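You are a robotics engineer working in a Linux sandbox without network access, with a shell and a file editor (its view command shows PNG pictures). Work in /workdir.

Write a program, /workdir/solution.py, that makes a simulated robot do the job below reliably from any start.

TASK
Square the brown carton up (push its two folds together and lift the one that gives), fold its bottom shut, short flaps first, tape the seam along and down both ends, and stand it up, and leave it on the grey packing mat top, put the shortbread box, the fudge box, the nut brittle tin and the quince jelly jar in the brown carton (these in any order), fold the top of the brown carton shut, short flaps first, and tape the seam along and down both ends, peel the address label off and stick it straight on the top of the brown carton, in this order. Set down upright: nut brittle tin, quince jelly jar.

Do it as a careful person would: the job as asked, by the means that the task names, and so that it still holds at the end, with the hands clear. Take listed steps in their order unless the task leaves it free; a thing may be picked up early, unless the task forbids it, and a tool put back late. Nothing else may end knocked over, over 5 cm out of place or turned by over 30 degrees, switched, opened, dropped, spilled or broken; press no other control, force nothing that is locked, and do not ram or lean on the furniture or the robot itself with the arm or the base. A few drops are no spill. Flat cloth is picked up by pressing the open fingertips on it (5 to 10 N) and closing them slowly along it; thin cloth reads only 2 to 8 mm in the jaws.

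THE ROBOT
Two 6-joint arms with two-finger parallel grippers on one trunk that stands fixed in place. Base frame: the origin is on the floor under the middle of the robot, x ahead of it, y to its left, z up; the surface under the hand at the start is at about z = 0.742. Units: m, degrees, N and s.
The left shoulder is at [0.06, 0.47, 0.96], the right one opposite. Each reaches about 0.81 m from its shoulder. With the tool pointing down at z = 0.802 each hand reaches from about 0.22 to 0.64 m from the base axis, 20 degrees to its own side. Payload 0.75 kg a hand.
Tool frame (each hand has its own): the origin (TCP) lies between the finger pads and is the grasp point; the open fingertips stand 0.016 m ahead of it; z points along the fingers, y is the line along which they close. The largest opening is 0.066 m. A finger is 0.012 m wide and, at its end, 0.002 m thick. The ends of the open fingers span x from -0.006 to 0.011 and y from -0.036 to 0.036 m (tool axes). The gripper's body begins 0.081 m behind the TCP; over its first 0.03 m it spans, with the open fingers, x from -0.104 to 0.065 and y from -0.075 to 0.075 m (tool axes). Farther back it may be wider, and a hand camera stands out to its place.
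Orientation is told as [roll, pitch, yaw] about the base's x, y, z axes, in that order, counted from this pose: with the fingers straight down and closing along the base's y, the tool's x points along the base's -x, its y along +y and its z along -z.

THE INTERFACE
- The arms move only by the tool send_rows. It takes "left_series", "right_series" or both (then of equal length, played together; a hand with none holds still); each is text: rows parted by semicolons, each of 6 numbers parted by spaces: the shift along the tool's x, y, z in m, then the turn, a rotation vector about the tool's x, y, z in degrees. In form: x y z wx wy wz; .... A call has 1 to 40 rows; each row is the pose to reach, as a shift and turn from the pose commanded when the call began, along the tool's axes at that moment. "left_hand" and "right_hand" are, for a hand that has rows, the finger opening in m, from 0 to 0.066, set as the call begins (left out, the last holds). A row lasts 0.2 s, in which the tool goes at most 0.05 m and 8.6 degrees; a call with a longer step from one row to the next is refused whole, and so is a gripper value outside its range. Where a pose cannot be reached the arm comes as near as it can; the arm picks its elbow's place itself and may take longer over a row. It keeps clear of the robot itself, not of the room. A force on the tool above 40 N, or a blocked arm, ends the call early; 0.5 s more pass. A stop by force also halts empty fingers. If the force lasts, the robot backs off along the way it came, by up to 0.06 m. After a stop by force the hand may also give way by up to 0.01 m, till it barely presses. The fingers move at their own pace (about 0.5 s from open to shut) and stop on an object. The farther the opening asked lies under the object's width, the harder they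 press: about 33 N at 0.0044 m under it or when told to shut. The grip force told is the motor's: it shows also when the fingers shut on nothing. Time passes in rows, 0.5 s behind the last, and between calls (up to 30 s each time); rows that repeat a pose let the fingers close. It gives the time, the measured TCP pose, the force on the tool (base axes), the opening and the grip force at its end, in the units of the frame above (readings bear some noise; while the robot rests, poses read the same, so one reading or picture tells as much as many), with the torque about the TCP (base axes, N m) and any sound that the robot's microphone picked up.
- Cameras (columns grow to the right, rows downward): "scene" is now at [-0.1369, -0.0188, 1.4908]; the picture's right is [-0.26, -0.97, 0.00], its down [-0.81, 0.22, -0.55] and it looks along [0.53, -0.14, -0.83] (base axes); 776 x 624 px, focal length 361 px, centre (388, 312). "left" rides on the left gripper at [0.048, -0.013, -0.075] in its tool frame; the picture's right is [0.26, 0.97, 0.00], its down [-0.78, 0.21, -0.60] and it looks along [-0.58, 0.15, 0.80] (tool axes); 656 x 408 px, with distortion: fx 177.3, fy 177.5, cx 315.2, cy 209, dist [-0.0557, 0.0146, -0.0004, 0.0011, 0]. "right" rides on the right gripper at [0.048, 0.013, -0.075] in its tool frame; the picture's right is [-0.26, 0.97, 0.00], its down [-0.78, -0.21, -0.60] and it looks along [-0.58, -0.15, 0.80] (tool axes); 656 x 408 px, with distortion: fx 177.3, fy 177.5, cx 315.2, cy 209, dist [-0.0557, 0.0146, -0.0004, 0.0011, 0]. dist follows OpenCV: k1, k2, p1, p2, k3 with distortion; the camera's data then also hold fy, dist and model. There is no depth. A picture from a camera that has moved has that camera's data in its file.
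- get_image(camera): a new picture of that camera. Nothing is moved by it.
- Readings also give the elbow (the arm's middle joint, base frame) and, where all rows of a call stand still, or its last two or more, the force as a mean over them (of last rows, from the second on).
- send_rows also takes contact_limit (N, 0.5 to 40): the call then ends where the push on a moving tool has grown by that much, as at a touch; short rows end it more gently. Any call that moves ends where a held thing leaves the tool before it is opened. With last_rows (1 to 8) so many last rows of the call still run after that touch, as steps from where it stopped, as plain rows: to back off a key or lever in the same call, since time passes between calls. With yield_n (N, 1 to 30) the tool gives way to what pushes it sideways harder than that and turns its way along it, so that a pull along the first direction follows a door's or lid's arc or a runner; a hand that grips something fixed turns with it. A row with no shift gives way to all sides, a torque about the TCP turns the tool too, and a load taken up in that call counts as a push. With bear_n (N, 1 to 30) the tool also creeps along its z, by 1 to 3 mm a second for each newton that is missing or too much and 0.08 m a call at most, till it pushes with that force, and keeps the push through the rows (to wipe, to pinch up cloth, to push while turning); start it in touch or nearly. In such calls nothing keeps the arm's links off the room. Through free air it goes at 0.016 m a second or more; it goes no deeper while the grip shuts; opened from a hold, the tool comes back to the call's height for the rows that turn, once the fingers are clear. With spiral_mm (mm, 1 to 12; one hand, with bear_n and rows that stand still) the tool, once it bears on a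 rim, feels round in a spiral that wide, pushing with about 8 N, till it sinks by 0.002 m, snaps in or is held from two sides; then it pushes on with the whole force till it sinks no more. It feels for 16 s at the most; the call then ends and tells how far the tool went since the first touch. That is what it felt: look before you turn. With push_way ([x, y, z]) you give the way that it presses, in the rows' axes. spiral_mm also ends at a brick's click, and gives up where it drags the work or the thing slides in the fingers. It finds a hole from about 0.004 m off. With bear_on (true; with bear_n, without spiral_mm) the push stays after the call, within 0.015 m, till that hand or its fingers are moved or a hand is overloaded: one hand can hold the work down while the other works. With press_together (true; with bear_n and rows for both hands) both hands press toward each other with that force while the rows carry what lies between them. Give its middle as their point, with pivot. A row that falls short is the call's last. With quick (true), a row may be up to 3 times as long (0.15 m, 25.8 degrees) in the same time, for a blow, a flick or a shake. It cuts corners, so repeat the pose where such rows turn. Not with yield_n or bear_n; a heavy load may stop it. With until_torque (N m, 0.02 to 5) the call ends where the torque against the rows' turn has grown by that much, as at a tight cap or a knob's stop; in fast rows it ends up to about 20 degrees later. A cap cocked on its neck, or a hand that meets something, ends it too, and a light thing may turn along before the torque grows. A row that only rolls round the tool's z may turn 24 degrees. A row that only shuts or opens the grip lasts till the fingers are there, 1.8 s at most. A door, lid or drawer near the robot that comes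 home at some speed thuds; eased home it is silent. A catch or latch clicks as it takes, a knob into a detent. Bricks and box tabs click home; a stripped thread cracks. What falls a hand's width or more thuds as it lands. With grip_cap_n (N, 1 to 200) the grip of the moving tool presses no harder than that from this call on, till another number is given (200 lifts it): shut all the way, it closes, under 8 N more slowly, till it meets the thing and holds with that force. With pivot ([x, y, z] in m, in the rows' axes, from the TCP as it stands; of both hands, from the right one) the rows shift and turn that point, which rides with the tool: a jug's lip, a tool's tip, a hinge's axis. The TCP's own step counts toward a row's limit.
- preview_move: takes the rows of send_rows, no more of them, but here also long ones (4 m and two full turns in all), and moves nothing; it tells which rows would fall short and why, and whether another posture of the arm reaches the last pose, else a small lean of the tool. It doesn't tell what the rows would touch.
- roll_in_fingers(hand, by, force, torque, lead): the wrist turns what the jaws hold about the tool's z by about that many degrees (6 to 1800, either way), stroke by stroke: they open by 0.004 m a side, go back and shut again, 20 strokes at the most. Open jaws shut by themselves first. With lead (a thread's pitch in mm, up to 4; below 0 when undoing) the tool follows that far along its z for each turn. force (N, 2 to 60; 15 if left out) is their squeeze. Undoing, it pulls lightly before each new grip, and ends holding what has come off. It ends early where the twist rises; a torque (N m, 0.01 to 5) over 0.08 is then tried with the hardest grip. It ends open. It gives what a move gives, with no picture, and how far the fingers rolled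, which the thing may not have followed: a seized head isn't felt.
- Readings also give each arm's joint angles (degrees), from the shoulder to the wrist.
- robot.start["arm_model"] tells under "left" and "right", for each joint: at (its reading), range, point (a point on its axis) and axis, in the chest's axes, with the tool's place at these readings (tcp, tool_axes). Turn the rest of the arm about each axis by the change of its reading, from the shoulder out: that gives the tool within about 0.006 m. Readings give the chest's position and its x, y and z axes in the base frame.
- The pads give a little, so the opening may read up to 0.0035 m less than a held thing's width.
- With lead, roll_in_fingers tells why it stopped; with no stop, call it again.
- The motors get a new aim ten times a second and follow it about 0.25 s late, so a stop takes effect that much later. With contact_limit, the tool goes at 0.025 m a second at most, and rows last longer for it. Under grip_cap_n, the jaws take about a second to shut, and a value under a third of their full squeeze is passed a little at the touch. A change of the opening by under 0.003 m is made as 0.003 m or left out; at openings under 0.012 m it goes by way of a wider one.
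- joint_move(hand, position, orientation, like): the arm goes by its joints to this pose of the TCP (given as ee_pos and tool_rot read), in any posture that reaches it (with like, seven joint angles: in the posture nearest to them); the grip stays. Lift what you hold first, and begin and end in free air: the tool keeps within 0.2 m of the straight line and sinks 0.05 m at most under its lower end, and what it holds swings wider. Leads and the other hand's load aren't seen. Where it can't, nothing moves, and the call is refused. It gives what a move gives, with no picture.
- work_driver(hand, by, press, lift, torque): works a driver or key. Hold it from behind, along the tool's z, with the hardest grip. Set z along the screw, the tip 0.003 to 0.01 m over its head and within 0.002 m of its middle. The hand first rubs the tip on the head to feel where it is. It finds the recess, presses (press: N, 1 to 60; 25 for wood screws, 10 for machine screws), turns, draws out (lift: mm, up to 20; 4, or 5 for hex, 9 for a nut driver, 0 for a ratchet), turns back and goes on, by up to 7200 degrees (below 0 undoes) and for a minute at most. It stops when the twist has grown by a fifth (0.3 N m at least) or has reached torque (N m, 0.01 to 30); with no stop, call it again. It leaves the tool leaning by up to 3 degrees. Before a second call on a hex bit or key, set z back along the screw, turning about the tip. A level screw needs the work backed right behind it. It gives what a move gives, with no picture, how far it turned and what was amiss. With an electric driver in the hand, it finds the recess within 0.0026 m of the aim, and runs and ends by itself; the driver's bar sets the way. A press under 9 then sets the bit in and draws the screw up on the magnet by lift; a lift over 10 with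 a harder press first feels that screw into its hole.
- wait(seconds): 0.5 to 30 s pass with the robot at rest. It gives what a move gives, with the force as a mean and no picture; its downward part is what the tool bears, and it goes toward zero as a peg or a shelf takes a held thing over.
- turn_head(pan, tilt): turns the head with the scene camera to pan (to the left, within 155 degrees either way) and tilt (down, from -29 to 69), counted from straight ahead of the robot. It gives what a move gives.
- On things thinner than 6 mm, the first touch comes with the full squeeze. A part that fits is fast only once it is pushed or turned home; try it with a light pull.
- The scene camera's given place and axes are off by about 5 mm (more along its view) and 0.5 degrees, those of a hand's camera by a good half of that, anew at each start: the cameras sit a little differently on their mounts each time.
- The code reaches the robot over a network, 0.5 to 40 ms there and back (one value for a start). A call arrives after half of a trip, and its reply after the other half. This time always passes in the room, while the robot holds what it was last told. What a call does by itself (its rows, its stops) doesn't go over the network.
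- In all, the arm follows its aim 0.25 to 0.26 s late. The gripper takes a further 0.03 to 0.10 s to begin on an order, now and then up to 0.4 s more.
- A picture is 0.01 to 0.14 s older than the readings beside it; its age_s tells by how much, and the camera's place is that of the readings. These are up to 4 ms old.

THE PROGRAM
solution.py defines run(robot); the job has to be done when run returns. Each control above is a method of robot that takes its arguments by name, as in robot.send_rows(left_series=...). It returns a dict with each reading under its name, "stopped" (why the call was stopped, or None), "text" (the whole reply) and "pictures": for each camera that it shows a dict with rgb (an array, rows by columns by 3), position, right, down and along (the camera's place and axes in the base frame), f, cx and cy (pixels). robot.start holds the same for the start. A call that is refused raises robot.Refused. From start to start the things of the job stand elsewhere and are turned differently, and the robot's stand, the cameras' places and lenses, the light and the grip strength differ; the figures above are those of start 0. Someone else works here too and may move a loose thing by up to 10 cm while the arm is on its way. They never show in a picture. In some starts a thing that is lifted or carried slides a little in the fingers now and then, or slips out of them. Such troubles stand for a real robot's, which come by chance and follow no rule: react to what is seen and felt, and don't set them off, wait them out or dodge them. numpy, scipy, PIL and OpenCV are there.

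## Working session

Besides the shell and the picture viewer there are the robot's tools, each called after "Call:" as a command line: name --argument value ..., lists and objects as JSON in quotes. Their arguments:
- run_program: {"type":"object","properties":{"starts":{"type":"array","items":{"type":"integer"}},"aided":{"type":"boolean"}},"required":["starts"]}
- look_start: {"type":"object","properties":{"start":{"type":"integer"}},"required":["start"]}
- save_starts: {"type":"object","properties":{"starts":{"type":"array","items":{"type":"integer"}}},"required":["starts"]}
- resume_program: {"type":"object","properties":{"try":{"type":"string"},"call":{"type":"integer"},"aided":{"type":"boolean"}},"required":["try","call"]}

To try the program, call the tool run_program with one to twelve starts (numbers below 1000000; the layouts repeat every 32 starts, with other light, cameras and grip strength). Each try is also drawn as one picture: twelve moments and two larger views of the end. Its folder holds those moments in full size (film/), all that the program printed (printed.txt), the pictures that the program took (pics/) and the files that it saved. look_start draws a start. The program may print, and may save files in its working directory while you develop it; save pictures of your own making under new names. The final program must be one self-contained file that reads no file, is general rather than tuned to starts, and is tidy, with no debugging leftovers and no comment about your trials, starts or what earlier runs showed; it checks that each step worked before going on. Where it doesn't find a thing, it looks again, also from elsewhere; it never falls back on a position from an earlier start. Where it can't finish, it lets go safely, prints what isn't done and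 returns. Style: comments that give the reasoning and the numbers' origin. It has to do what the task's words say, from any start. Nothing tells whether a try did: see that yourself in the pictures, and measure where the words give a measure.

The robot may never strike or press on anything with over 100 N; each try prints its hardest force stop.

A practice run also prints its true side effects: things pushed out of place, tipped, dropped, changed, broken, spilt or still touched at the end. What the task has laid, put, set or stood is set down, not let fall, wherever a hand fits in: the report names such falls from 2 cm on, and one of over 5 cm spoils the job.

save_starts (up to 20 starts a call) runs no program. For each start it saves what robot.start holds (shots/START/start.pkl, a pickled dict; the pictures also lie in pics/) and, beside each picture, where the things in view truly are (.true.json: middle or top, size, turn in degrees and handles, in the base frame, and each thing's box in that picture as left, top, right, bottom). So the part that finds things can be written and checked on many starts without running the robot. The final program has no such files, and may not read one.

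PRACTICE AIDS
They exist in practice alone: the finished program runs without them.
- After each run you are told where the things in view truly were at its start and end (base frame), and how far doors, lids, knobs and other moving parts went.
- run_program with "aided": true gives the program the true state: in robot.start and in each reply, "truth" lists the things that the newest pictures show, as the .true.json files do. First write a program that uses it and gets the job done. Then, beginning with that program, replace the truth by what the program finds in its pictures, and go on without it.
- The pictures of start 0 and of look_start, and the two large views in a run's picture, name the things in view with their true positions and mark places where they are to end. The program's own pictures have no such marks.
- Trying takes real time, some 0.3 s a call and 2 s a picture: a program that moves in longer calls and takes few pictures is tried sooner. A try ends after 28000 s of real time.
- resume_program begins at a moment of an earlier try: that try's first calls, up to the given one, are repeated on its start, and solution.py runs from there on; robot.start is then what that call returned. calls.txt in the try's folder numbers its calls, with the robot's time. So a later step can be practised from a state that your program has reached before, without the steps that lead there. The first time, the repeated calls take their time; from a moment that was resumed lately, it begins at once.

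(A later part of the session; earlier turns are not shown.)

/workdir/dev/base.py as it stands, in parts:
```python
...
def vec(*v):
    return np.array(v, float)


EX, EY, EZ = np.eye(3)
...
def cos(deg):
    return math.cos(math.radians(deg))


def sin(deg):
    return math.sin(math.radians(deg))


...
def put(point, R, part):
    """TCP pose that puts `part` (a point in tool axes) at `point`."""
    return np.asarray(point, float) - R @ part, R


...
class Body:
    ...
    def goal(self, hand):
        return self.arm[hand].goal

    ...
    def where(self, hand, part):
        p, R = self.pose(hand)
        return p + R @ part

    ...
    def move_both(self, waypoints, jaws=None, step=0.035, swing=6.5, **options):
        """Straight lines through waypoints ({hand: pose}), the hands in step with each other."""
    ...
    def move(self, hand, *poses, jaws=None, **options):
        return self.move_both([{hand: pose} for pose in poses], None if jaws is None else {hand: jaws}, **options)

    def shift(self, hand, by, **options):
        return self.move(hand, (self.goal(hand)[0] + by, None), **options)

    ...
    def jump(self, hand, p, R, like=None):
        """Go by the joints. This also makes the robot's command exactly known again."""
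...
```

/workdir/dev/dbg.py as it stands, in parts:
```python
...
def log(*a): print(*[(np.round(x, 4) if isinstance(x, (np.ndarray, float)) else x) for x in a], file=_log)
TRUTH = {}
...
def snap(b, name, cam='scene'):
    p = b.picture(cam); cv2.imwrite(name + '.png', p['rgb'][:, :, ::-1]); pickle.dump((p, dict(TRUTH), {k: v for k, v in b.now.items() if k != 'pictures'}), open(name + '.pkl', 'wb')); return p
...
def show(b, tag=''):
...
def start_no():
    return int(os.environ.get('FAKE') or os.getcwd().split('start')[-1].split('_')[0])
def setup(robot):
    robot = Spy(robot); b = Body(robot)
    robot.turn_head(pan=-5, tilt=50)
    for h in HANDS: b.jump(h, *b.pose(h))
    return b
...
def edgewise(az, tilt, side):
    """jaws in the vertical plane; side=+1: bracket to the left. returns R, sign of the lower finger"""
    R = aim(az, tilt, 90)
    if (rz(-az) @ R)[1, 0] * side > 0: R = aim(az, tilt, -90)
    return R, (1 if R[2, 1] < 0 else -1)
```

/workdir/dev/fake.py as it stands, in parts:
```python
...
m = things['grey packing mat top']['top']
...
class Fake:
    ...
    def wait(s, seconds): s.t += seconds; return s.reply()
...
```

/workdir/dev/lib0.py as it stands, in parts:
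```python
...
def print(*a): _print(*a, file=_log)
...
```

View /workdir/tmp/m.png

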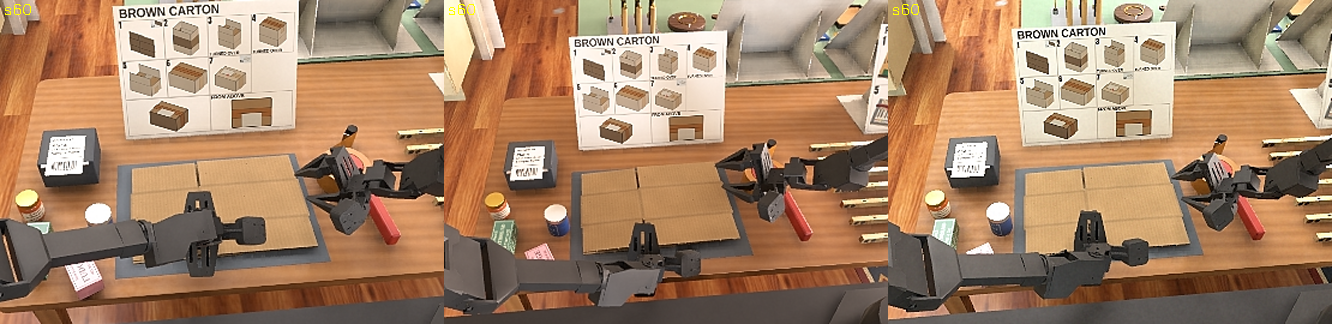

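```bash
cd /workdir && ls && cat dev/base.py
```

```text
__pycache__
dev
mk
pics
runs
shots
solution.py
start0
tmp
import math

import cv2
import numpy as np
from scipy.ndimage import map_coordinates
from scipy.optimize import least_squares
from scipy.spatial.transform import Rotation


# ---------------------------------------------------------------- geometry

def vec(*v):
    return np.array(v, float)


EX, EY, EZ = np.eye(3)
DOWN = np.diag([-1.0, 1.0, -1.0])  # the tool's axes at roll = pitch = yaw = 0


def unit(v):
    return np.asarray(v, float) / np.linalg.norm(v)


def cos(deg):
    return math.cos(math.radians(deg))


def sin(deg):
    return math.sin(math.radians(deg))


def wrap(deg, period=360.0):
    return (deg + period / 2) % period - period / 2


def rx(deg):
    c, s = cos(deg), sin(deg)
    return np.array([[1, 0, 0], [0, c, -s], [0, s, c]])


def ry(deg):
    c, s = cos(deg), sin(deg)
    return np.array([[c, 0, s], [0, 1, 0], [-s, 0, c]])


def rz(deg):
    c, s = cos(deg), sin(deg)
    return np.array([[c, -s, 0], [s, c, 0], [0, 0, 1]])


def turn(rotvec):
    return Rotation.from_rotvec(rotvec, degrees=True).as_matrix()


def turn_between(Ra, Rb):
    """Rotation vector (degrees, in Ra's axes) that takes Ra to Rb."""
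    return Rotation.from_matrix(Ra.T @ Rb).as_rotvec(degrees=True)


def from_rpy(rpy):
    return rz(rpy[2]) @ ry(rpy[1]) @ rx(rpy[0]) @ DOWN


def to_rpy(R):
    return Rotation.from_matrix(R @ DOWN).as_euler("xyz", degrees=True)


def heading(v):
    return math.degrees(math.atan2(v[1], v[0]))


def aim(azimuth, tilt, roll=0.0):
    """Tool axes with the fingers leaning `tilt` out of the vertical toward `azimuth`.

    At roll 0 the jaws close level and the tall camera bracket (tool -x) is on the upper side.
    """
    return rz(azimuth) @ ry(-tilt) @ DOWN @ rz(roll)


def put(point, R, part):
    """TCP pose that puts `part` (a point in tool axes) at `point`."""
    return np.asarray(point, float) - R @ part, R


# ---------------------------------------------------------------- arm model
# Link lengths and joint ranges are those of robot.start["arm_model"].

HANDS = ("left", "right")
SHOULDER = {"left": vec(0.06, 0.47, 0.96), "right": vec(0.06, -0.47, 0.96)}
SENSE = {"left": vec(-1, 1, 1, -1, 1, -1), "right": np.ones(6)}
UPPER_ARM, FOREARM, WRIST_TO_TCP = math.hypot(0.3, 0.06), 0.3, 0.2
ELBOW_KINK = math.degrees(math.atan2(0.06, 0.3))
JOINT_LOW, JOINT_HIGH = vec(-165, -100, 5, -165, -100, -165), vec(165, 70, 170, 165, 122, 165)


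def links(hand, q):
    """Elbow, wrist and TCP positions and the tool's axes at the joint angles q."""
    q = q * SENSE[hand]
    elbow = SHOULDER[hand] + (rz(q[0]) @ ry(q[1] + ELBOW_KINK))[:, 2] * UPPER_ARM
    R = rz(q[0]) @ ry(q[1] + q[2])
    wrist = elbow + R[:, 2] * FOREARM
    R = R @ rz(q[3]) @ ry(q[4]) @ rz(q[5])
    return elbow, wrist, wrist + R[:, 2] * WRIST_TO_TCP, R


def solve_joints(hand, p, R, near=None):
    """Joint angles for a TCP pose, in the posture nearest to `near`; None out of reach."""
    d = p - R[:, 2] * WRIST_TO_TCP - SHOULDER[hand]
    c = (d @ d - UPPER_ARM ** 2 - FOREARM ** 2) / (2 * UPPER_ARM * FOREARM)
    if abs(c) > 1:
        return None
    bend = math.acos(c)
    lean = math.atan2(math.hypot(d[0], d[1]), d[2])
    lean -= math.atan2(FOREARM * math.sin(bend), UPPER_ARM + FOREARM * c)
    arm = [heading(d), math.degrees(lean) - ELBOW_KINK, math.degrees(bend) + ELBOW_KINK]
    W = (rz(arm[0]) @ ry(arm[1] + arm[2])).T @ R
    pitch = math.degrees(math.acos(min(1.0, max(-1.0, W[2, 2]))))
    both = [vec(*arm, heading(s * W[:, 2]), s * pitch, heading([-s * W[2, 0], s * W[2, 1]])) * SENSE[hand]
            for s in (1, -1)]
    if near is None:
        return both[0]
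    return min((near + wrap(q - near) for q in both), key=lambda q: np.abs(q - near).sum())


def joint_margin(q):
    return -180.0 if q is None else min((q - JOINT_LOW).min(), (JOINT_HIGH - q).min())


def joint_lag(hand, q, way):
    """How far (degrees) each joint rests from its command after it has moved `way` (-1 to 1).

    A soft joint sags with the weight that it bears and trails by its friction, which grows
    with that weight too. The factors are a least-squares fit to free moves of these arms.
    """
    elbow, wrist, _, R = links(hand, q)
    a = q * SENSE[hand]
    lift_axis = rz(a[0])[:, 1]
    pitch_axis = (rz(a[0]) @ ry(a[1] + a[2]) @ rz(a[3]))[:, 1]
    gripper = wrist + R[:, 2] * 0.1
    shoulder = np.cross(EZ, gripper + 0.6 * wrist + 1.2 * elbow - 2.8 * SHOULDER[hand]) @ lift_axis
    moment = np.cross(EZ, gripper - wrist)
    roll, pitch = moment @ unit(wrist - elbow) * SENSE[hand][3], moment @ pitch_axis
    sag = vec(0, 0.16 + 0.9 * shoulder, 0.53, 5.5 * roll, 2.9 * pitch - 0.07, 0.05)
    friction = vec(0.1, 0.22 + 0.62 * abs(shoulder), 0.5, 0.12 + 2.2 * abs(roll), 0.24, 0.16)
    return sag - friction * way


# ---------------------------------------------------------------- moving

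class Stuck(Exception):
    """A step that did not work and cannot be tried again."""


class Arm:
    """What is wanted of one arm (goal) and what the robot was last told (command)."""

    def __init__(self, hand):
        self.hand = hand
        self.goal = self.command = self.q = None
        self.way = np.zeros(6)   # the way in which each joint last moved
        self.trim = np.zeros(3)  # what the lag model misses at this place

    def row(self, p, R):
        """Take the next goal; return the command that brings the soft arm there."""
        q = solve_joints(self.hand, p + self.trim, R, self.q)
        if joint_margin(q) < min(0.0, joint_margin(self.q)) - 0.5:
            raise Stuck("the %s hand cannot reach %s %s" % (self.hand, np.round(p, 3), q if q is None else q.round()))
        self.goal = (p, R)
        self.way = np.clip(self.way + (q - self.q) / 0.15, -1, 1)
        self.q = q
        return links(self.hand, q - joint_lag(self.hand, q, self.way))[2:]


class Body:
    """Both arms and the head. Poses are (position, axes); None keeps what is there."""

    def __init__(self, robot):
        self.robot = robot
        self.now = robot.start
        self.arm = {hand: Arm(hand) for hand in HANDS}
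        self.take_over()

    def take_over(self):
        """After a stop the robot commands the measured pose: go on from there."""
        for hand, arm in self.arm.items():
            arm.goal = arm.command = self.pose(hand)
            arm.q, arm.way, arm.trim = self.joints(hand), np.zeros(6), np.zeros(3)

    def pose(self, hand):
        return vec(*self.now[hand + "_ee_pos"]), from_rpy(self.now[hand + "_tool_rot"])

    def goal(self, hand):
        return self.arm[hand].goal

    def joints(self, hand):
        return np.delete(self.now[hand + "_joint angles"], 2)

    def where(self, hand, part):
        p, R = self.pose(hand)
        return p + R @ part

    def lag(self, hand):
        """Measured minus wanted position: what the hand touches pushes it this way."""
        return self.pose(hand)[0] - self.goal(hand)[0]

    def opening(self, hand):
        return self.now[hand + "_opening"]

    def send(self, goals, jaws, options):
        """Play equally long lists of goals; False if the robot stopped on the way."""
        rows = {hand: [] for hand in goals}
        last = {hand: self.arm[hand].command for hand in goals}
        for poses in zip(*goals.values()):
            new = {hand: self.arm[hand].row(*pose) for hand, pose in zip(goals, poses)}
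            parts = max(steps_between(last[hand], new[hand], 0.048, 8.3) for hand in goals)
            for hand in goals:
                rows[hand] += between(last[hand], new[hand], parts)
            last = new
        for first in range(0, len(next(iter(rows.values()))), 40):
            call = {hand + "_hand": float(width) for hand, width in jaws.items()}
            for hand in goals:
                p0, R0 = self.arm[hand].command
                chunk = rows[hand][first:first + 40]
                call[hand + "_series"] = ";".join(
                    " ".join("%.6f" % v for v in (*(R0.T @ (p - p0)), *turn_between(R0, R))) for p, R in chunk)
                self.arm[hand].command = chunk[-1]
            self.now = self.robot.send_rows(**call, **options)
            if self.now["stopped"] or "out of reach" in self.now["text"]:
                self.take_over()
                return False
        return True

    def move_both(self, waypoints, jaws=None, step=0.035, swing=6.5, **options):
        """Straight lines through waypoints ({hand: pose}), the hands in step with each other."""
        jaws = jaws or {}
        at = {hand: self.goal(hand) for hand in HANDS if hand in jaws or any(hand in w for w in waypoints)}
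        goals = {hand: [] for hand in at}
        for waypoint in waypoints:
            to = {}
            for hand, (p0, R0) in at.items():
                p, R = waypoint.get(hand, (None, None))
                to[hand] = (p0 if p is None else np.asarray(p, float), R0 if R is None else R)
            parts = max(steps_between(at[hand], to[hand], step, swing) for hand in at)
            for hand in at:
                goals[hand] += between(at[hand], to[hand], parts)
            at = to
        return self.send(goals, jaws, options)

    def move(self, hand, *poses, jaws=None, **options):
        return self.move_both([{hand: pose} for pose in poses], None if jaws is None else {hand: jaws}, **options)

    def shift(self, hand, by, **options):
        return self.move(hand, (self.goal(hand)[0] + by, None), **options)

    def grip(self, hand, width, **options):
        return self.move(hand, (None, None), (None, None), jaws=width, **options)

    def settle(self, *hands, within=0.0015):
        """In free air: trim away the last millimetres between reading and goal."""
        for _ in range(3):
            off = [hand for hand in hands if np.linalg.norm(self.lag(hand)) > within]
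            if not off:
                return
            for hand in off:
                self.arm[hand].trim = np.clip(self.arm[hand].trim - 0.8 * self.lag(hand), -0.015, 0.015)
            self.move_both([{hand: (None, None) for hand in off}])

    def jump(self, hand, p, R, like=None):
        """Go by the joints. This also makes the robot's command exactly known again."""
        arm = self.arm[hand]
        q = solve_joints(hand, p, R, arm.q if like is None else like)
        if joint_margin(q) < -8:
            raise Stuck("the %s hand cannot reach %s %s" % (hand, np.round(p, 3), q if q is None else q.round()))
        self.now = self.robot.joint_move(hand=hand, position=[float(v) for v in p],
                                         orientation=[float(v) for v in to_rpy(R)],
                                         like=[float(v) for v in np.insert(q, 2, 0.0)])
        arm.goal = arm.command = (np.asarray(p, float), R)
        arm.q, arm.way, arm.trim = q, np.zeros(6), np.zeros(3)
        if self.now["stopped"]:
            self.take_over()

    def touch(self, hand, way, most, step=0.003, give=0.0025):
        """Creep along `way` until the hand stays `give` behind; False if nothing is met.

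        The lag shows a touch of 2 to 5 N, which the friction in the force reading would hide.
        """
        before = self.lag(hand) @ way
        for _ in range(math.ceil(most / step)):
            if not self.shift(hand, way * step) or before - self.lag(hand) @ way > give:
                return True
        return False

    def wait(self, seconds):
        self.now = self.robot.wait(seconds=seconds)

    def picture(self, camera):
        return self.robot.get_image(camera=camera)["pictures"][camera]


def steps_between(a, b, step, swing):
    return max(1, math.ceil(max(np.linalg.norm(b[0] - a[0]) / step,
                                np.linalg.norm(turn_between(a[1], b[1])) / swing)))


def between(a, b, parts):
    w = turn_between(a[1], b[1])
    return [(a[0] + (b[0] - a[0]) * t, a[1] @ turn(w * t)) for t in np.arange(1, parts + 1) / parts]
```

```bash
cd /workdir && cat dev/dbg.py && cat dev/e8.py && cat dev/fake.py && cat mk
```

```text
import time, pickle
np.set_printoptions(precision=4, suppress=True, linewidth=200)
_log = open('log.txt', 'w', buffering=1)
def log(*a): print(*[(np.round(x, 4) if isinstance(x, (np.ndarray, float)) else x) for x in a], file=_log)
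TRUTH = {}
class Spy:
    def __init__(s, r): s.r = r; s.start = r.start; s.Refused = r.Refused; s.n = 0; s.note(r.start)
    def note(s, rep):
        t = rep.get('truth') or []
        if isinstance(t, dict): t = t['things']
        for x in t: TRUTH[x['name']] = dict(x, n=s.n)
        TRUTH['n'] = s.n
    def __getattr__(s, name):
        def f(**k):
            rep = getattr(s.r, name)(**k); s.n += 1; s.note(rep)
            if rep.get('stopped'): log('STOP', s.n, rep['stopped'][:110])
            for l in rep['text'].split('\n'):
                if l and l != 'taken' and 'joints allow' not in l and 'stops so far' not in l and not l.startswith('stopped in') and not l.startswith(('time_s', 'left_', 'right_', 'chest', 'head pan')): log('TEXT', s.n, l[:160])
            if name == 'send_rows': s.last = k
            return rep
        return f
def snap(b, name, cam='scene'):
    p = b.picture(cam); cv2.imwrite(name + '.png', p['rgb'][:, :, ::-1]); pickle.dump((p, dict(TRUTH), {k: v for k, v in b.now.items() if k != 'pictures'}), open(name + '.pkl', 'wb')); return p
SHOW = ['brown carton']
def show(b, tag=''):
    o = []; n = TRUTH['n']
    for k, x in TRUTH.items():
        if k != 'n' and 'now' in x and 'carton' in k and x['n'] == n and abs(x['now']) > 0.6 and 'back wall' not in k: o.append(k.split()[3][0] + k.split()[2][0].upper() + '%.0f' % x['now'])
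    o.sort()
    for k in SHOW:
        x = TRUTH.get(k)
        if x and x['n'] == n: o.append('%s%s y%.0f t%s' % (k[-3:], x.get('centre', x.get('top')), x['yaw'], x.get('tilt')))
    L = b.now
    log('#%d' % n, tag, ' '.join(o), '| ' + ' '.join('%s e%s F%s' % (h[0], np.round(b.lag(h) * 1000).astype(int), np.round(L[h + '_wrist_force']).astype(int)) for h in HANDS))

import os
def start_no():
    return int(os.environ.get('FAKE') or os.getcwd().split('start')[-1].split('_')[0])
def setup(robot):
    robot = Spy(robot); b = Body(robot)
    robot.turn_head(pan=-5, tilt=50)
    for h in HANDS: b.jump(h, *b.pose(h))
    return b
def lower(w): return vec(0.002, w / 2 + 0.002, 0.016)
def edgewise(az, tilt, side):
    """jaws in the vertical plane; side=+1: bracket to the left. returns R, sign of the lower finger"""
    R = aim(az, tilt, 90)
    if (rz(-az) @ R)[1, 0] * side > 0: R = aim(az, tilt, -90)
    return R, (1 if R[2, 1] < 0 else -1)
def square(b, X, yL, tl):
    w = 0.06
    RL, sL = edgewise(0, tl, -1); RR, sR = edgewise(50, 45, 1)
    OL = vec(0.002, sL * 0.002, 0.016); OR = vec(0.002, sR * (w / 2 + 0.002), 0.016)
    e = X - 0.126; y1 = yL - 0.12; xr = X - 0.045; yr = yL - 0.37
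    b.jump('right', *put([xr, yr, 0.90], RR, OR), like=vec(16,-3,131,-115,-26,2)); b.jump('left', *put([e, y1 + 0.05, 0.90], RL, OL))
    b.move_both([{'left': put([e - 0.018, y1, 0.752], RL, OL), 'right': put([xr, yr - 0.018, 0.752], RR, OR)}], {'left': 0.0, 'right': w})
    b.touch('left', -EZ, 0.035); zl = b.where('left', OL)[2]; b.touch('right', -EZ, 0.035); zr = b.where('right', OR)[2]; log('z', zl, zr)
    b.move_both([{'left': put([e - 0.018, y1, zl + 0.008], RL, OL), 'right': put([xr, yr - 0.018, zr + 0.003], RR, OR)}]); show(b, 'hover')
    x0 = TRUTH['brown carton front bottom flap']['centre'][0]; b.shift('left', 0.012 * EX)
    for i in range(14):
        b.shift('left', 0.003 * EX)
        if TRUTH['brown carton front bottom flap']['centre'][0] > x0 + 0.0015: break
    b.shift('left', vec(0.004, 0, -0.02), step=0.005); show(b, 'pin'); log(b.where('left', OL))
    b.move('right', put([xr, yr + 0.006, zr + 0.004], RR, OR), step=0.005); show(b, 'under'); f = b.where('right', OR); log(f)
    def arc(th, out=0.0):
        R = edgewise(50 + min(th, 60) / 3, 45 + min(th, 40) / 2, 1)[0]
        return put([f[0], f[1] + 0.003 + 0.15 * (1 - cos(th)) - out, zr + 0.15 * sin(th) - 0.01 * sin(th)], R, OR)
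    for th in (10, 20, 30, 45, 60):
        if th == 45:
            p, R = b.goal('left'); b.move('left', put(p + R @ OL, edgewise(0, max(tl, 42), -1)[0], OL), swing=3); show(b, 'lean')
        b.move('right', arc(th), step=0.006); show(b, 'th%d' % th)
        if th > 15 and TRUTH['brown carton left wall']['now'] < 5: snap(b, 's60'); return
    snap(b, 's60')
    b.move('right', arc(50), arc(40), step=0.008); show(b, 'back40')
    b.move('right', arc(30), step=0.008); show(b, 'back30')
    b.move('right', arc(45), arc(60), arc(75), arc(90), step=0.008); show(b, 'th90')
    b.move('right', arc(105), step=0.008); show(b, 'th105'); snap(b, 's105')
    b.move('right', arc(90), step=0.008); show(b, 'back90')
    b.move('right', arc(75), step=0.008); show(b, 'back75')
    b.move('right', arc(70, 0.04), step=0.008); show(b, 'off'); b.wait(5); show(b, 'wait'); snap(b, 's2')


def run(robot):
    s = start_no()
    b = setup(robot); m = TRUTH['grey packing mat top']['top']
    square(b, m[0], m[1] + 0.185, {3: 25, 35: 35, 67: 45}[s])
"""dry run: python3 dev/fake.py START  (ideal arms, static world, table stops the fingertips)"""
import sys, os, json, pickle, runpy, glob, traceback
sys.path.insert(0, '/workdir/dev')
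from base import *
N = int(sys.argv[1]); os.environ['FAKE'] = str(N); os.makedirs('/workdir/tmp/fake', exist_ok=True); os.chdir('/workdir/tmp/fake')
S = pickle.load(open(f'/workdir/shots/{N % 32}/start.pkl', 'rb'))
things = {}
for f in glob.glob(f'/workdir/shots/{N % 32}/pics/*.true.json'):
    for t in json.load(open(f))['things']: things[t['name']] = t
m = things['grey packing mat top']['top']
things.setdefault('red tape gun', dict(name='red tape gun', centre=[m[0] + 0.019, m[1] - 0.303, 0.769], yaw=5.0, tilt=0, handles=[[m[0] - 0.073, m[1] - 0.328, 0.769]]))
class Fake:
    class Refused(Exception): pass
    def __init__(s):
        s.start = dict(S, truth=list(things.values())); s.t = 0; s.n = 0
        s.cmd = {h: (vec(*S[h + '_ee_pos']), from_rpy(S[h + '_tool_rot'])) for h in HANDS}
        s.q = {h: np.delete(S[h + '_joint angles'], 2) for h in HANDS}; s.w = {h: 0.066 for h in HANDS}; s.way = {h: np.zeros(6) for h in HANDS}
    def reply(s):
        r = dict(S, stopped=None, text='', time_s=s.t, truth=list(things.values())); s.n += 1
        for h in HANDS:
            q = s.q[h] + joint_lag(h, s.q[h], s.way[h]); p, R = links(h, q)[2:]
            low = min((p + R @ vec(0.002, y, 0.016))[2] for y in (-s.w[h] / 2 - .002, s.w[h] / 2 + .002)); p = p + EZ * max(0, 0.743 - low)
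            r.update({h + '_ee_pos': list(p), h + '_tool_rot': list(to_rpy(R)), h + '_opening': s.w[h], h + '_joint angles': list(np.insert(q, 2, 0))})
        return r
    def send_rows(s, **k):
        for h in HANDS:
            if h + '_series' in k:
                p0, R0 = s.cmd[h]; rows = k[h + '_series'].split(';'); s.w[h] = k.get(h + '_hand', s.w[h])
                for row in rows:
                    v = vec(*map(float, row.split())); s.cmd[h] = (p0 + R0 @ v[:3], R0 @ turn(v[3:])); q = solve_joints(h, *s.cmd[h], s.q[h])
                    if np.abs(q - s.q[h]).max() > 25: print('FAST JOINT', s.n, h, s.q[h].round(), q.round())
                    s.way[h] = np.clip(s.way[h] + (q - s.q[h]) / 0.15, -1, 1); s.q[h] = q
        s.t += 0.2 * len(rows) + 0.5; return s.reply()
    def joint_move(s, hand, position, orientation, like):
        s.cmd[hand] = (vec(*position), from_rpy(orientation)); s.q[hand] = solve_joints(hand, *s.cmd[hand], np.delete(like, 2)); s.t += 2; s.way[hand] *= 0; return s.reply()
    def get_image(s, camera): return dict(S, text='', stopped=None, truth=list(things.values()))
    def turn_head(s, **k): return s.reply()
    def wait(s, seconds): s.t += seconds; return s.reply()
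F = Fake()
try: runpy.run_path('/workdir/solution.py')['run'](F); print('fake', N, 'ok: calls', F.n, 'time %.0f' % F.t)
except Exception: print('fake', N, 'calls', F.n, ''.join(l for l in traceback.format_exc().splitlines(True) if 'solution.py' not in l and '^^' not in l)[-900:])
#!/bin/bash
cd /workdir; f=""; for x in "$@"; do f="$f dev/$x.py"; done; cat dev/base.py dev/dbg.py $f > solution.py; python3 -m py_compile solution.py
```

View /workdir/start0/pics/000_scene.png

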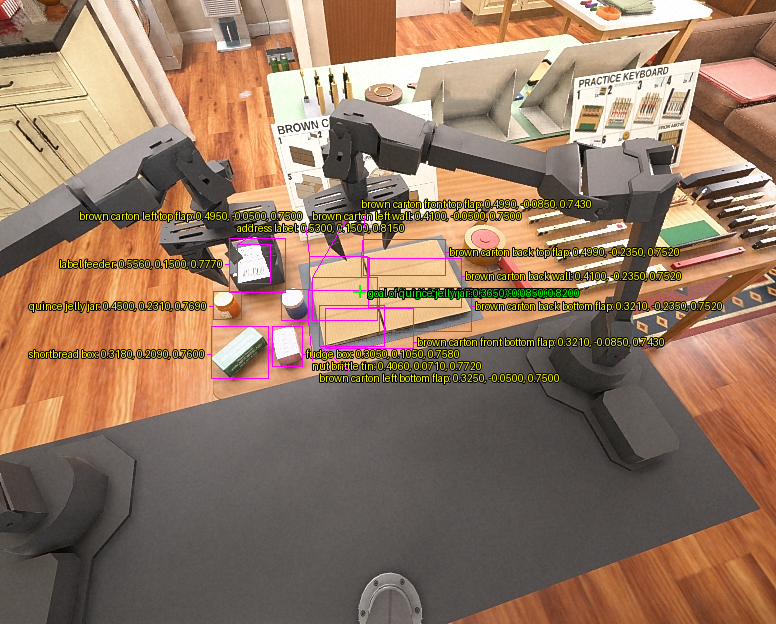

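```bash
cd /workdir && ls runs dev && for r in runs/00[2-9]* runs/01[0-2]*; do echo "== $r"; grep -v TEXT $r/log.txt 2>/dev/null | cut -c1-170 | tail -9; done | head -150
```

```text
dev:
base.py
dbg.py
e1.py
e2.py
e3.py
e4.py
e5.py
e6.py
e7.py
e8.py
fake.py
kin.py
lib0.py

runs:
003_start1
004_start1
005_start14
006_start14
007_start14
008_start14
009_start3
010_start14
010_start26
010_start3
011_start3
012_start3
013_start26
013_start3
014_start26
014_start3
014_start58
015_start26
015_start3
015_start58
016_start26
016_start3
017_start26
017_start3
018_start3
018_start35
018_start67
== runs/003_start1
== runs/004_start1
== runs/005_start14
== runs/006_start14
== runs/007_start14
left_joint angles: [36.4, 41.6, 0.0, 87.2, 1.1, 51.7, -52.5]
left_elbow: [0.2559, 0.325, 1.145]
right_ee_pos: [0.4651, -0.1806, 0.8912]
right_tool_rot: [-4.6, -42.9, 85.9]
right_wrist_force: [3.6, 0.8, 
th95 t=25 Bw178 Lw2 rton[0.444, 0.077, 0.783] y-85 t22 | l e[31 66  6] F[-4  4  4] r e[0 0 0] F[ 4  1 -2]
rel t=28 Bw178 Lw2 rton[0.438, 0.081, 0.783] y-88 t22 | l e[31 69  6] F[-7  7  5] r e[ 34 -40  -1] F[  6 -16   5]
rel t=30 Lw2 rton[0.427, 0.062, 0.743] y-94 t0  gun[0.429, -0.363, 0.769] y5 t0 | l e[31 67  6] F[-2  2  2] r e[-1  0 -3] F[ 6  2 -2]
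wait t=35 Lw2 rton[0.427, 0.062, 0.743] y-94 t0  gun[0.429, -0.363, 0.769] y5 t0 | l e[31 67  6] F[-3  3  2] r e[-2  0 -2] F[ 4  2 -2]
== runs/008_start14
push t=25 Bw178 Lw2.0 Rw2.0 rton[0.422, 0.018, 0.743] y-90 t0 | l e[4 6 3] F[-4  6  5] r e[-6 -3 -3] F[-1 -1  1]
[array([ 0.4078, -0.2457,  0.7533]), array([0.4095, 0.1319, 0.7471])]
push t=26 Bw178 Lw2.0 Rw2.0 rton[0.428, 0.017, 0.743] y-89 t0 | l e[ 9 14  4] F[-8 13 10] r e[  1 -15  -1] F[ -6 -11   6]
[array([ 0.415 , -0.2437,  0.7557]), array([0.4141, 0.1293, 0.7474])]
push t=27 Bw178 Lw2.0 Rw2.0 rton[0.433, 0.017, 0.743] y-88 t0 | l e[13 24  4] F[-11  24  17] r e[  7 -29   0] F[ -8 -22  11]
[array([ 0.4209, -0.2445,  0.7557]), array([0.419 , 0.1284, 0.7473])]
STOP stopped in row 3 (left hand): the force on the tool passed its limit at 40 N (the readings are from after the stop); the commanded pose is now the measured one
push t=28 Bw178 Lw2.0 Rw2.0 rton[0.44, 0.017, 0.743] y-88 t0 | l e[0 0 0] F[-3  3  6] r e[0 0 0] F[1 0 5]
[array([ 0.4284, -0.2445,  0.7561]), array([0.4253, 0.1278, 0.7477])]
== runs/009_start3
grip t=25 Bw178 Lw2.0 | l e[ 2 -4 12] F[ 0  1 -1] r e[-3 -3  1] F[-1 -2  1]
0.0
lift8 t=27 Bw178 Lw2.0 | l e[ 2 -4 12] F[0 0 1] r e[ -4  -5 -10] F[ 1 -1 -3]
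lift16 t=28 Bw178 Lw2.0 | l e[ 2 -4 12] F[0 1 0] r e[ -3  -6 -11] F[-1 -1 -4]
lift30 t=29 Bw178 Lw2.0 | l e[ 2 -4 12] F[0 1 0] r e[ -3  -6 -10] F[ 0 -1 -4]
lift45 t=30 Bw178 Lw2.0 | l e[ 2 -4 12] F[ 0  1 -1] r e[ -2  -6 -12] F[ 0  0 -4]
open t=31 Bw178 Lw2.0 | l e[ 2 -4 12] F[0 1 0] r e[ -2  -5 -12] F[ 0  0 -4]
away t=32 Bw178 Lw2.0 | l e[ 2 -4 12] F[-1  0  0] r e[ 1  1 -8] F[ 2  5 -2]
wait t=36 Bw178 Lw2.0 | l e[ 2 -4 12] F[-1  1  1] r e[ 0  0 -8] F[ 2  5 -1]
== runs/010_start14
68.99565577507019 1798330227.4154332
== runs/010_start26
77.69342875480652 1798330228.5408323
== runs/010_start3
72.33765769004822 1798330220.8074398
== runs/011_start3
#18 grip bB-1 wL2 | l e[0 0 0] F[ 0 -1  0] r e[2 3 5] F[-2 -3  2]
0.0
#19 lift8 bB-1 wL2 | l e[0 0 0] F[1 0 1] r e[2 2 6] F[ 0  0 -4]
#20 lift16 bB-1 wL2 | l e[0 0 0] F[ 0 -1  0] r e[2 1 7] F[ 0 -1 -5]
#22 lift30 bB-1 wL2 | l e[0 0 0] F[-1  0 -1] r e[1 2 6] F[ 1  0 -4]
#23 lift45 bB-1 wL2 | l e[0 0 0] F[ 0  0 -1] r e[0 2 6] F[ 1  0 -4]
#25 open bB-1 wL2 | l e[0 0 0] F[-1  0  1] r e[0 3 7] F[ 0  1 -3]
#26 away bB-1 wL2 | l e[0 0 0] F[0 1 0] r e[-1  2  4] F[ 0  0 -3]
#27 wait bB-1 wL2 | l e[0 0 0] F[ 0  0 -1] r e[-1  3  5] F[ 1  1 -2]
== runs/012_start3
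   tip [ 0.3473 -0.1864  0.7563]
#20 a15 bB-6 wL2 | l e[ 1 -1 11] F[-2  3 17] r e[-4 -1 -3] F[-1 -1 -7]
   tip [ 0.3489 -0.1862  0.7657]
#21 a30 bB-7 wL2 | l e[ 2 -1 11] F[-2  3 17] r e[-4 -2 -3] F[-2 -1 -6]
   tip [ 0.3541 -0.1868  0.7806]
#22 a45 wL2 | l e[ 2 -1 10] F[-2  2 14] r e[-2 -1  1] F[ 0  0 -4]
   tip [ 0.3662 -0.1856  0.7961]
#24 rel wL2 | l e[ 2 -1 10] F[-2  2 14] r e[-1 -1  0] F[ 3  4 -3]
#25 wait wL2 | l e[ 2 -1 10] F[-1  3 15] r e[-2 -2  0] F[ 2  5 -4]
```

```bash
cd /workdir && cat runs/018_start35/log.txt | cut -c1-200; ls runs/018_start35 runs/018_start35/film; python3 - <<'E'
import json,glob
for f in glob.glob('shots/3/pics/*scene.true.json'):
    for t in json.load(open(f))['things']:
        if 'carton' in t['name'] or 'label' in t['name'] or 'mat' in t['name']: print({k:v for k,v in t.items() if k!='box'})
E
```

```text
z 0.7376 0.7397
#19 hover wL2 ton[0.46, -0.035, 0.743] y-90 t0 | l e[0 2 0] F[ 2 -9 -4] r e[ 2 -1  2] F[ 3  0 -4]
#25 pin wL2 ton[0.469, -0.041, 0.743] y-91 t0 | l e[ 1 -8 14] F[-4 10 15] r e[ 1 -2  2] F[ 3  1 -4]
[ 0.3458 -0.0531  0.7399]
#26 under wL2 ton[0.469, -0.041, 0.743] y-91 t0 | l e[ 2 -8 14] F[-5  9 15] r e[ 4 -2  3] F[-3 -2  2]
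[ 0.419  -0.2909  0.7469]
#27 th10 wL7 ton[0.47, -0.04, 0.743] y-90 t0 | l e[ 2 -8 14] F[-5  9 14] r e[ 2 -3 -1] F[ 2 -1 -6]
#28 th20 wL17 ton[0.47, -0.04, 0.743] y-90 t0 | l e[ 3 -8 14] F[-4  8 14] r e[ 2 -4 -2] F[ 4 -2 -7]
#29 th30 wL26 ton[0.471, -0.039, 0.743] y-90 t0 | l e[ 3 -8 14] F[-3  8 13] r e[ 2 -5  0] F[ 3  0 -5]
#30 lean wL25 ton[0.471, -0.039, 0.743] y-90 t0 | l e[ 5 -6 13] F[ 1 -3  9] r e[ 2 -6  1] F[ 1 -2 -5]
#31 th45 wL3 ton[0.471, -0.036, 0.743] y-89 t0 | l e[ 5 -5 13] F[ 1 -3 11] r e[ 1 -1  2] F[-1  0 -3]
runs/018_start35:
calls.txt
film
film.png
log.txt
pics
printed.txt
s60.pkl
s60.png
solution.py

runs/018_start35/film:
00_0s.png
01_6s.png
02_6s.png
03_11s.png
04_16s.png
05_21s.png
06_21s.png
07_26s.png
08_32s.png
09_32s.png
10_32s.png
11_32s.png
{'name': 'grey packing mat top', 'top': [0.46, -0.11, 0.741], 'size': [0.42, 0.3], 'yaw': -90.0}
{'name': 'brown carton inside', 'top': [0.415, -0.035, 0.82], 'size': [0.208, 0.138], 'yaw': -90.0}
{'name': 'address label', 'centre': [0.58, 0.2, 0.815], 'size': [0.076, 0.114, 0.0], 'yaw': -90.0, 'tilt': 0, 'foot_top_z': [0.814, 0.816]}
{'name': 'brown carton front bottom flap', 'centre': [0.371, -0.035, 0.743], 'handles': [[0.341, 0.001, 0.743]], 'moves': 'turns', 'axis': [0.0, 1.0, 0.0], 'pivot': [0.409, -0.035, 0.743], 'now': 0.0, 'shut_open': [90.0, 0.0]}
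{'name': 'brown carton left bottom flap', 'centre': [0.375, 0.0, 0.75], 'handles': [[0.345, -0.024, 0.751]], 'moves': 'turns', 'axis': [0.0, -1.0, 0.03], 'pivot': [0.413, 0.0, 0.75], 'now': 0.0, 'shut_open': [90.0, 0.0]}
{'name': 'brown carton back bottom flap', 'centre': [0.371, -0.185, 0.752], 'handles': [[0.341, -0.22, 0.752]], 'moves': 'turns', 'axis': [0.0, -1.0, 0.0], 'pivot': [0.409, -0.185, 0.752], 'now': 0.0, 'shut_open': [90.0, 0.0]}
{'name': 'brown carton left wall', 'centre': [0.46, 0.0, 0.75], 'moves': 'turns', 'axis': [-1.0, 0.0, 0.0], 'pivot': [0.46, -0.075, 0.751], 'now': 2.0, 'shut_open': [90.0, 0.0]}
{'name': 'brown carton back wall', 'centre': [0.46, -0.185, 0.752], 'moves': 'turns', 'axis': [-1.0, 0.0, 0.0], 'pivot': [0.46, -0.295, 0.75], 'now': 178.0, 'shut_open': [90.0, 0.0]}
{'name': 'label feeder', 'centre': [0.606, 0.2, 0.777], 'size': [0.12, 0.118, 0.075], 'yaw': -90.0, 'tilt': 0, 'foot_top_z': [0.74, 0.815]}
{'name': 'brown carton left top flap', 'centre': [0.545, 0.0, 0.75], 'handles': [[0.575, 0.0, 0.75]], 'moves': 'turns', 'axis': [0.0, 1.0, -0.03], 'pivot': [0.507, 0.0, 0.75], 'now': 0.0, 'shut_open': [90.0, 0.0]}
{'name': 'brown carton front top flap', 'centre': [0.549, -0.035, 0.743], 'handles': [[0.579, -0.035, 0.743]], 'moves': 'turns', 'axis': [0.0, -1.0, 0.0], 'pivot': [0.511, -0.035, 0.743], 'now': 0.0, 'shut_open': [90.0, 0.0]}
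{'name': 'brown carton back top flap', 'centre': [0.549, -0.185, 0.752], 'handles': [[0.579, -0.185, 0.752]], 'moves': 'turns', 'axis': [0.0, 1.0, 0.0], 'pivot': [0.511, -0.185, 0.752], 'now': 0.0, 'shut_open': [90.0, 0.0]}
```

```bash
cd /workdir && cat > dev/e9.py <<'E'
def square(b, X, yL, over):
    w = 0.06
    RL, sL = edgewise(0, 35, -1); RR, sR = edgewise(50, 45, 1)
    OL = vec(0.002, sL * 0.002, 0.016); OR = vec(0.002, sR * (w / 2 + 0.002), 0.016)
    e = X - 0.126; y1 = yL - 0.12; xr = X - 0.035; yr = yL - 0.37
    b.jump('right', *put([xr, yr, 0.90], RR, OR), like=vec(16,-3,131,-115,-26,2)); b.jump('left', *put([e, y1 + 0.05, 0.90], RL, OL))
    b.move_both([{'left': put([e - 0.018, y1, 0.752], RL, OL), 'right': put([xr, yr - 0.022, 0.752], RR, OR)}], {'left': 0.0, 'right': w})
    b.move_both([{'left': put([e - 0.018, y1, 0.730], RL, OL), 'right': put([xr, yr - 0.022, 0.730], RR, OR)}], step=0.006)
    zl = b.where('left', OL)[2]; zr = b.where('right', OR)[2]; log('z', zl, zr)
    b.move_both([{'left': put([e - 0.018, y1, zl + 0.008], RL, OL), 'right': put([xr, yr - 0.022, zr + 0.003], RR, OR)}]); show(b, 'hover')
    x0 = TRUTH['brown carton front bottom flap']['centre'][0]; b.shift('left', 0.012 * EX)
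    for i in range(14):
        b.shift('left', 0.003 * EX)
        if TRUTH['brown carton front bottom flap']['centre'][0] > x0 + 0.0015: break
    b.shift('left', vec(0.004, 0, -0.02), step=0.005); show(b, 'pin'); log(b.where('left', OL))
    c = TRUTH['brown carton']['centre']; yB = c[1] - 0.11; xr = c[0] - 0.035
    b.move('right', put([xr, yB - 0.15 + 0.008, zr + 0.004], RR, OR), step=0.005); show(b, 'under'); f = b.where('right', OR); log(f)
    def arc(th, out=0.0):
        az, tl = 50 + min(th, 60) / 3, 45 + min(th, 50) * 0.6
        R = edgewise(az, tl, 1)[0]; m = max(th, math.degrees(math.atan2(cos(tl), sin(tl) * sin(az))))
        return put([xr + 0.03 * min(th, 60) / 60, yB - 0.15 * cos(th) + 0.025 * cos(m) - 0.004 * sin(th) - out, max(zr + 0.004, zr + 0.15 * sin(th) - 0.025 * sin(m))], R, OR)
    for th in (10, 20, 30, 45, 60):
        if th == 45:
            p, R = b.goal('left'); b.move('left', put(p + R @ OL + vec(0.006, 0, 0), edgewise(0, 42, -1)[0], OL), swing=3); show(b, 'lean')
        b.move('right', arc(th), step=0.006); show(b, 'th%d' % th)
        if th > 15 and TRUTH['brown carton left wall']['now'] < 5: snap(b, 's60'); return
    snap(b, 's60')
    b.move('right', arc(50), arc(40), step=0.008); show(b, 'back40')
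    b.move('right', arc(30), step=0.008); show(b, 'back30')
    b.move('right', arc(45), arc(60), arc(75), arc(90), step=0.008); show(b, 'th90')
    for th in range(100, over + 1, 10): b.move('right', arc(th), step=0.008); show(b, 'th%d' % th)
    snap(b, 's105')
    for th in range(over - 10, 59, -10): b.move('right', arc(th), step=0.008); show(b, 'back%d' % th)
    b.move('right', arc(60, 0.04), step=0.008); show(b, 'off'); b.wait(10); show(b, 'wait'); snap(b, 's2')


def run(robot):
    s = start_no()
    b = setup(robot); m = TRUTH['grey packing mat top']['top']
    square(b, m[0], m[1] + 0.185, {3: 100, 35: 120, 67: 130}[s])
E
./mk e9 && python3 dev/fake.py 3
```

```text
fake 3 calls 24 Traceback (most recent call last):
  File "/workdir/dev/fake.py", line 40, in <module>
    square(b, m[0], m[1] + 0.185, {3: 100, 35: 120, 67: 130}[s])
    c = TRUTH['brown carton']['centre']; yB = c[1] - 0.11; xr = c[0] - 0.035
KeyError: 'brown carton'
```

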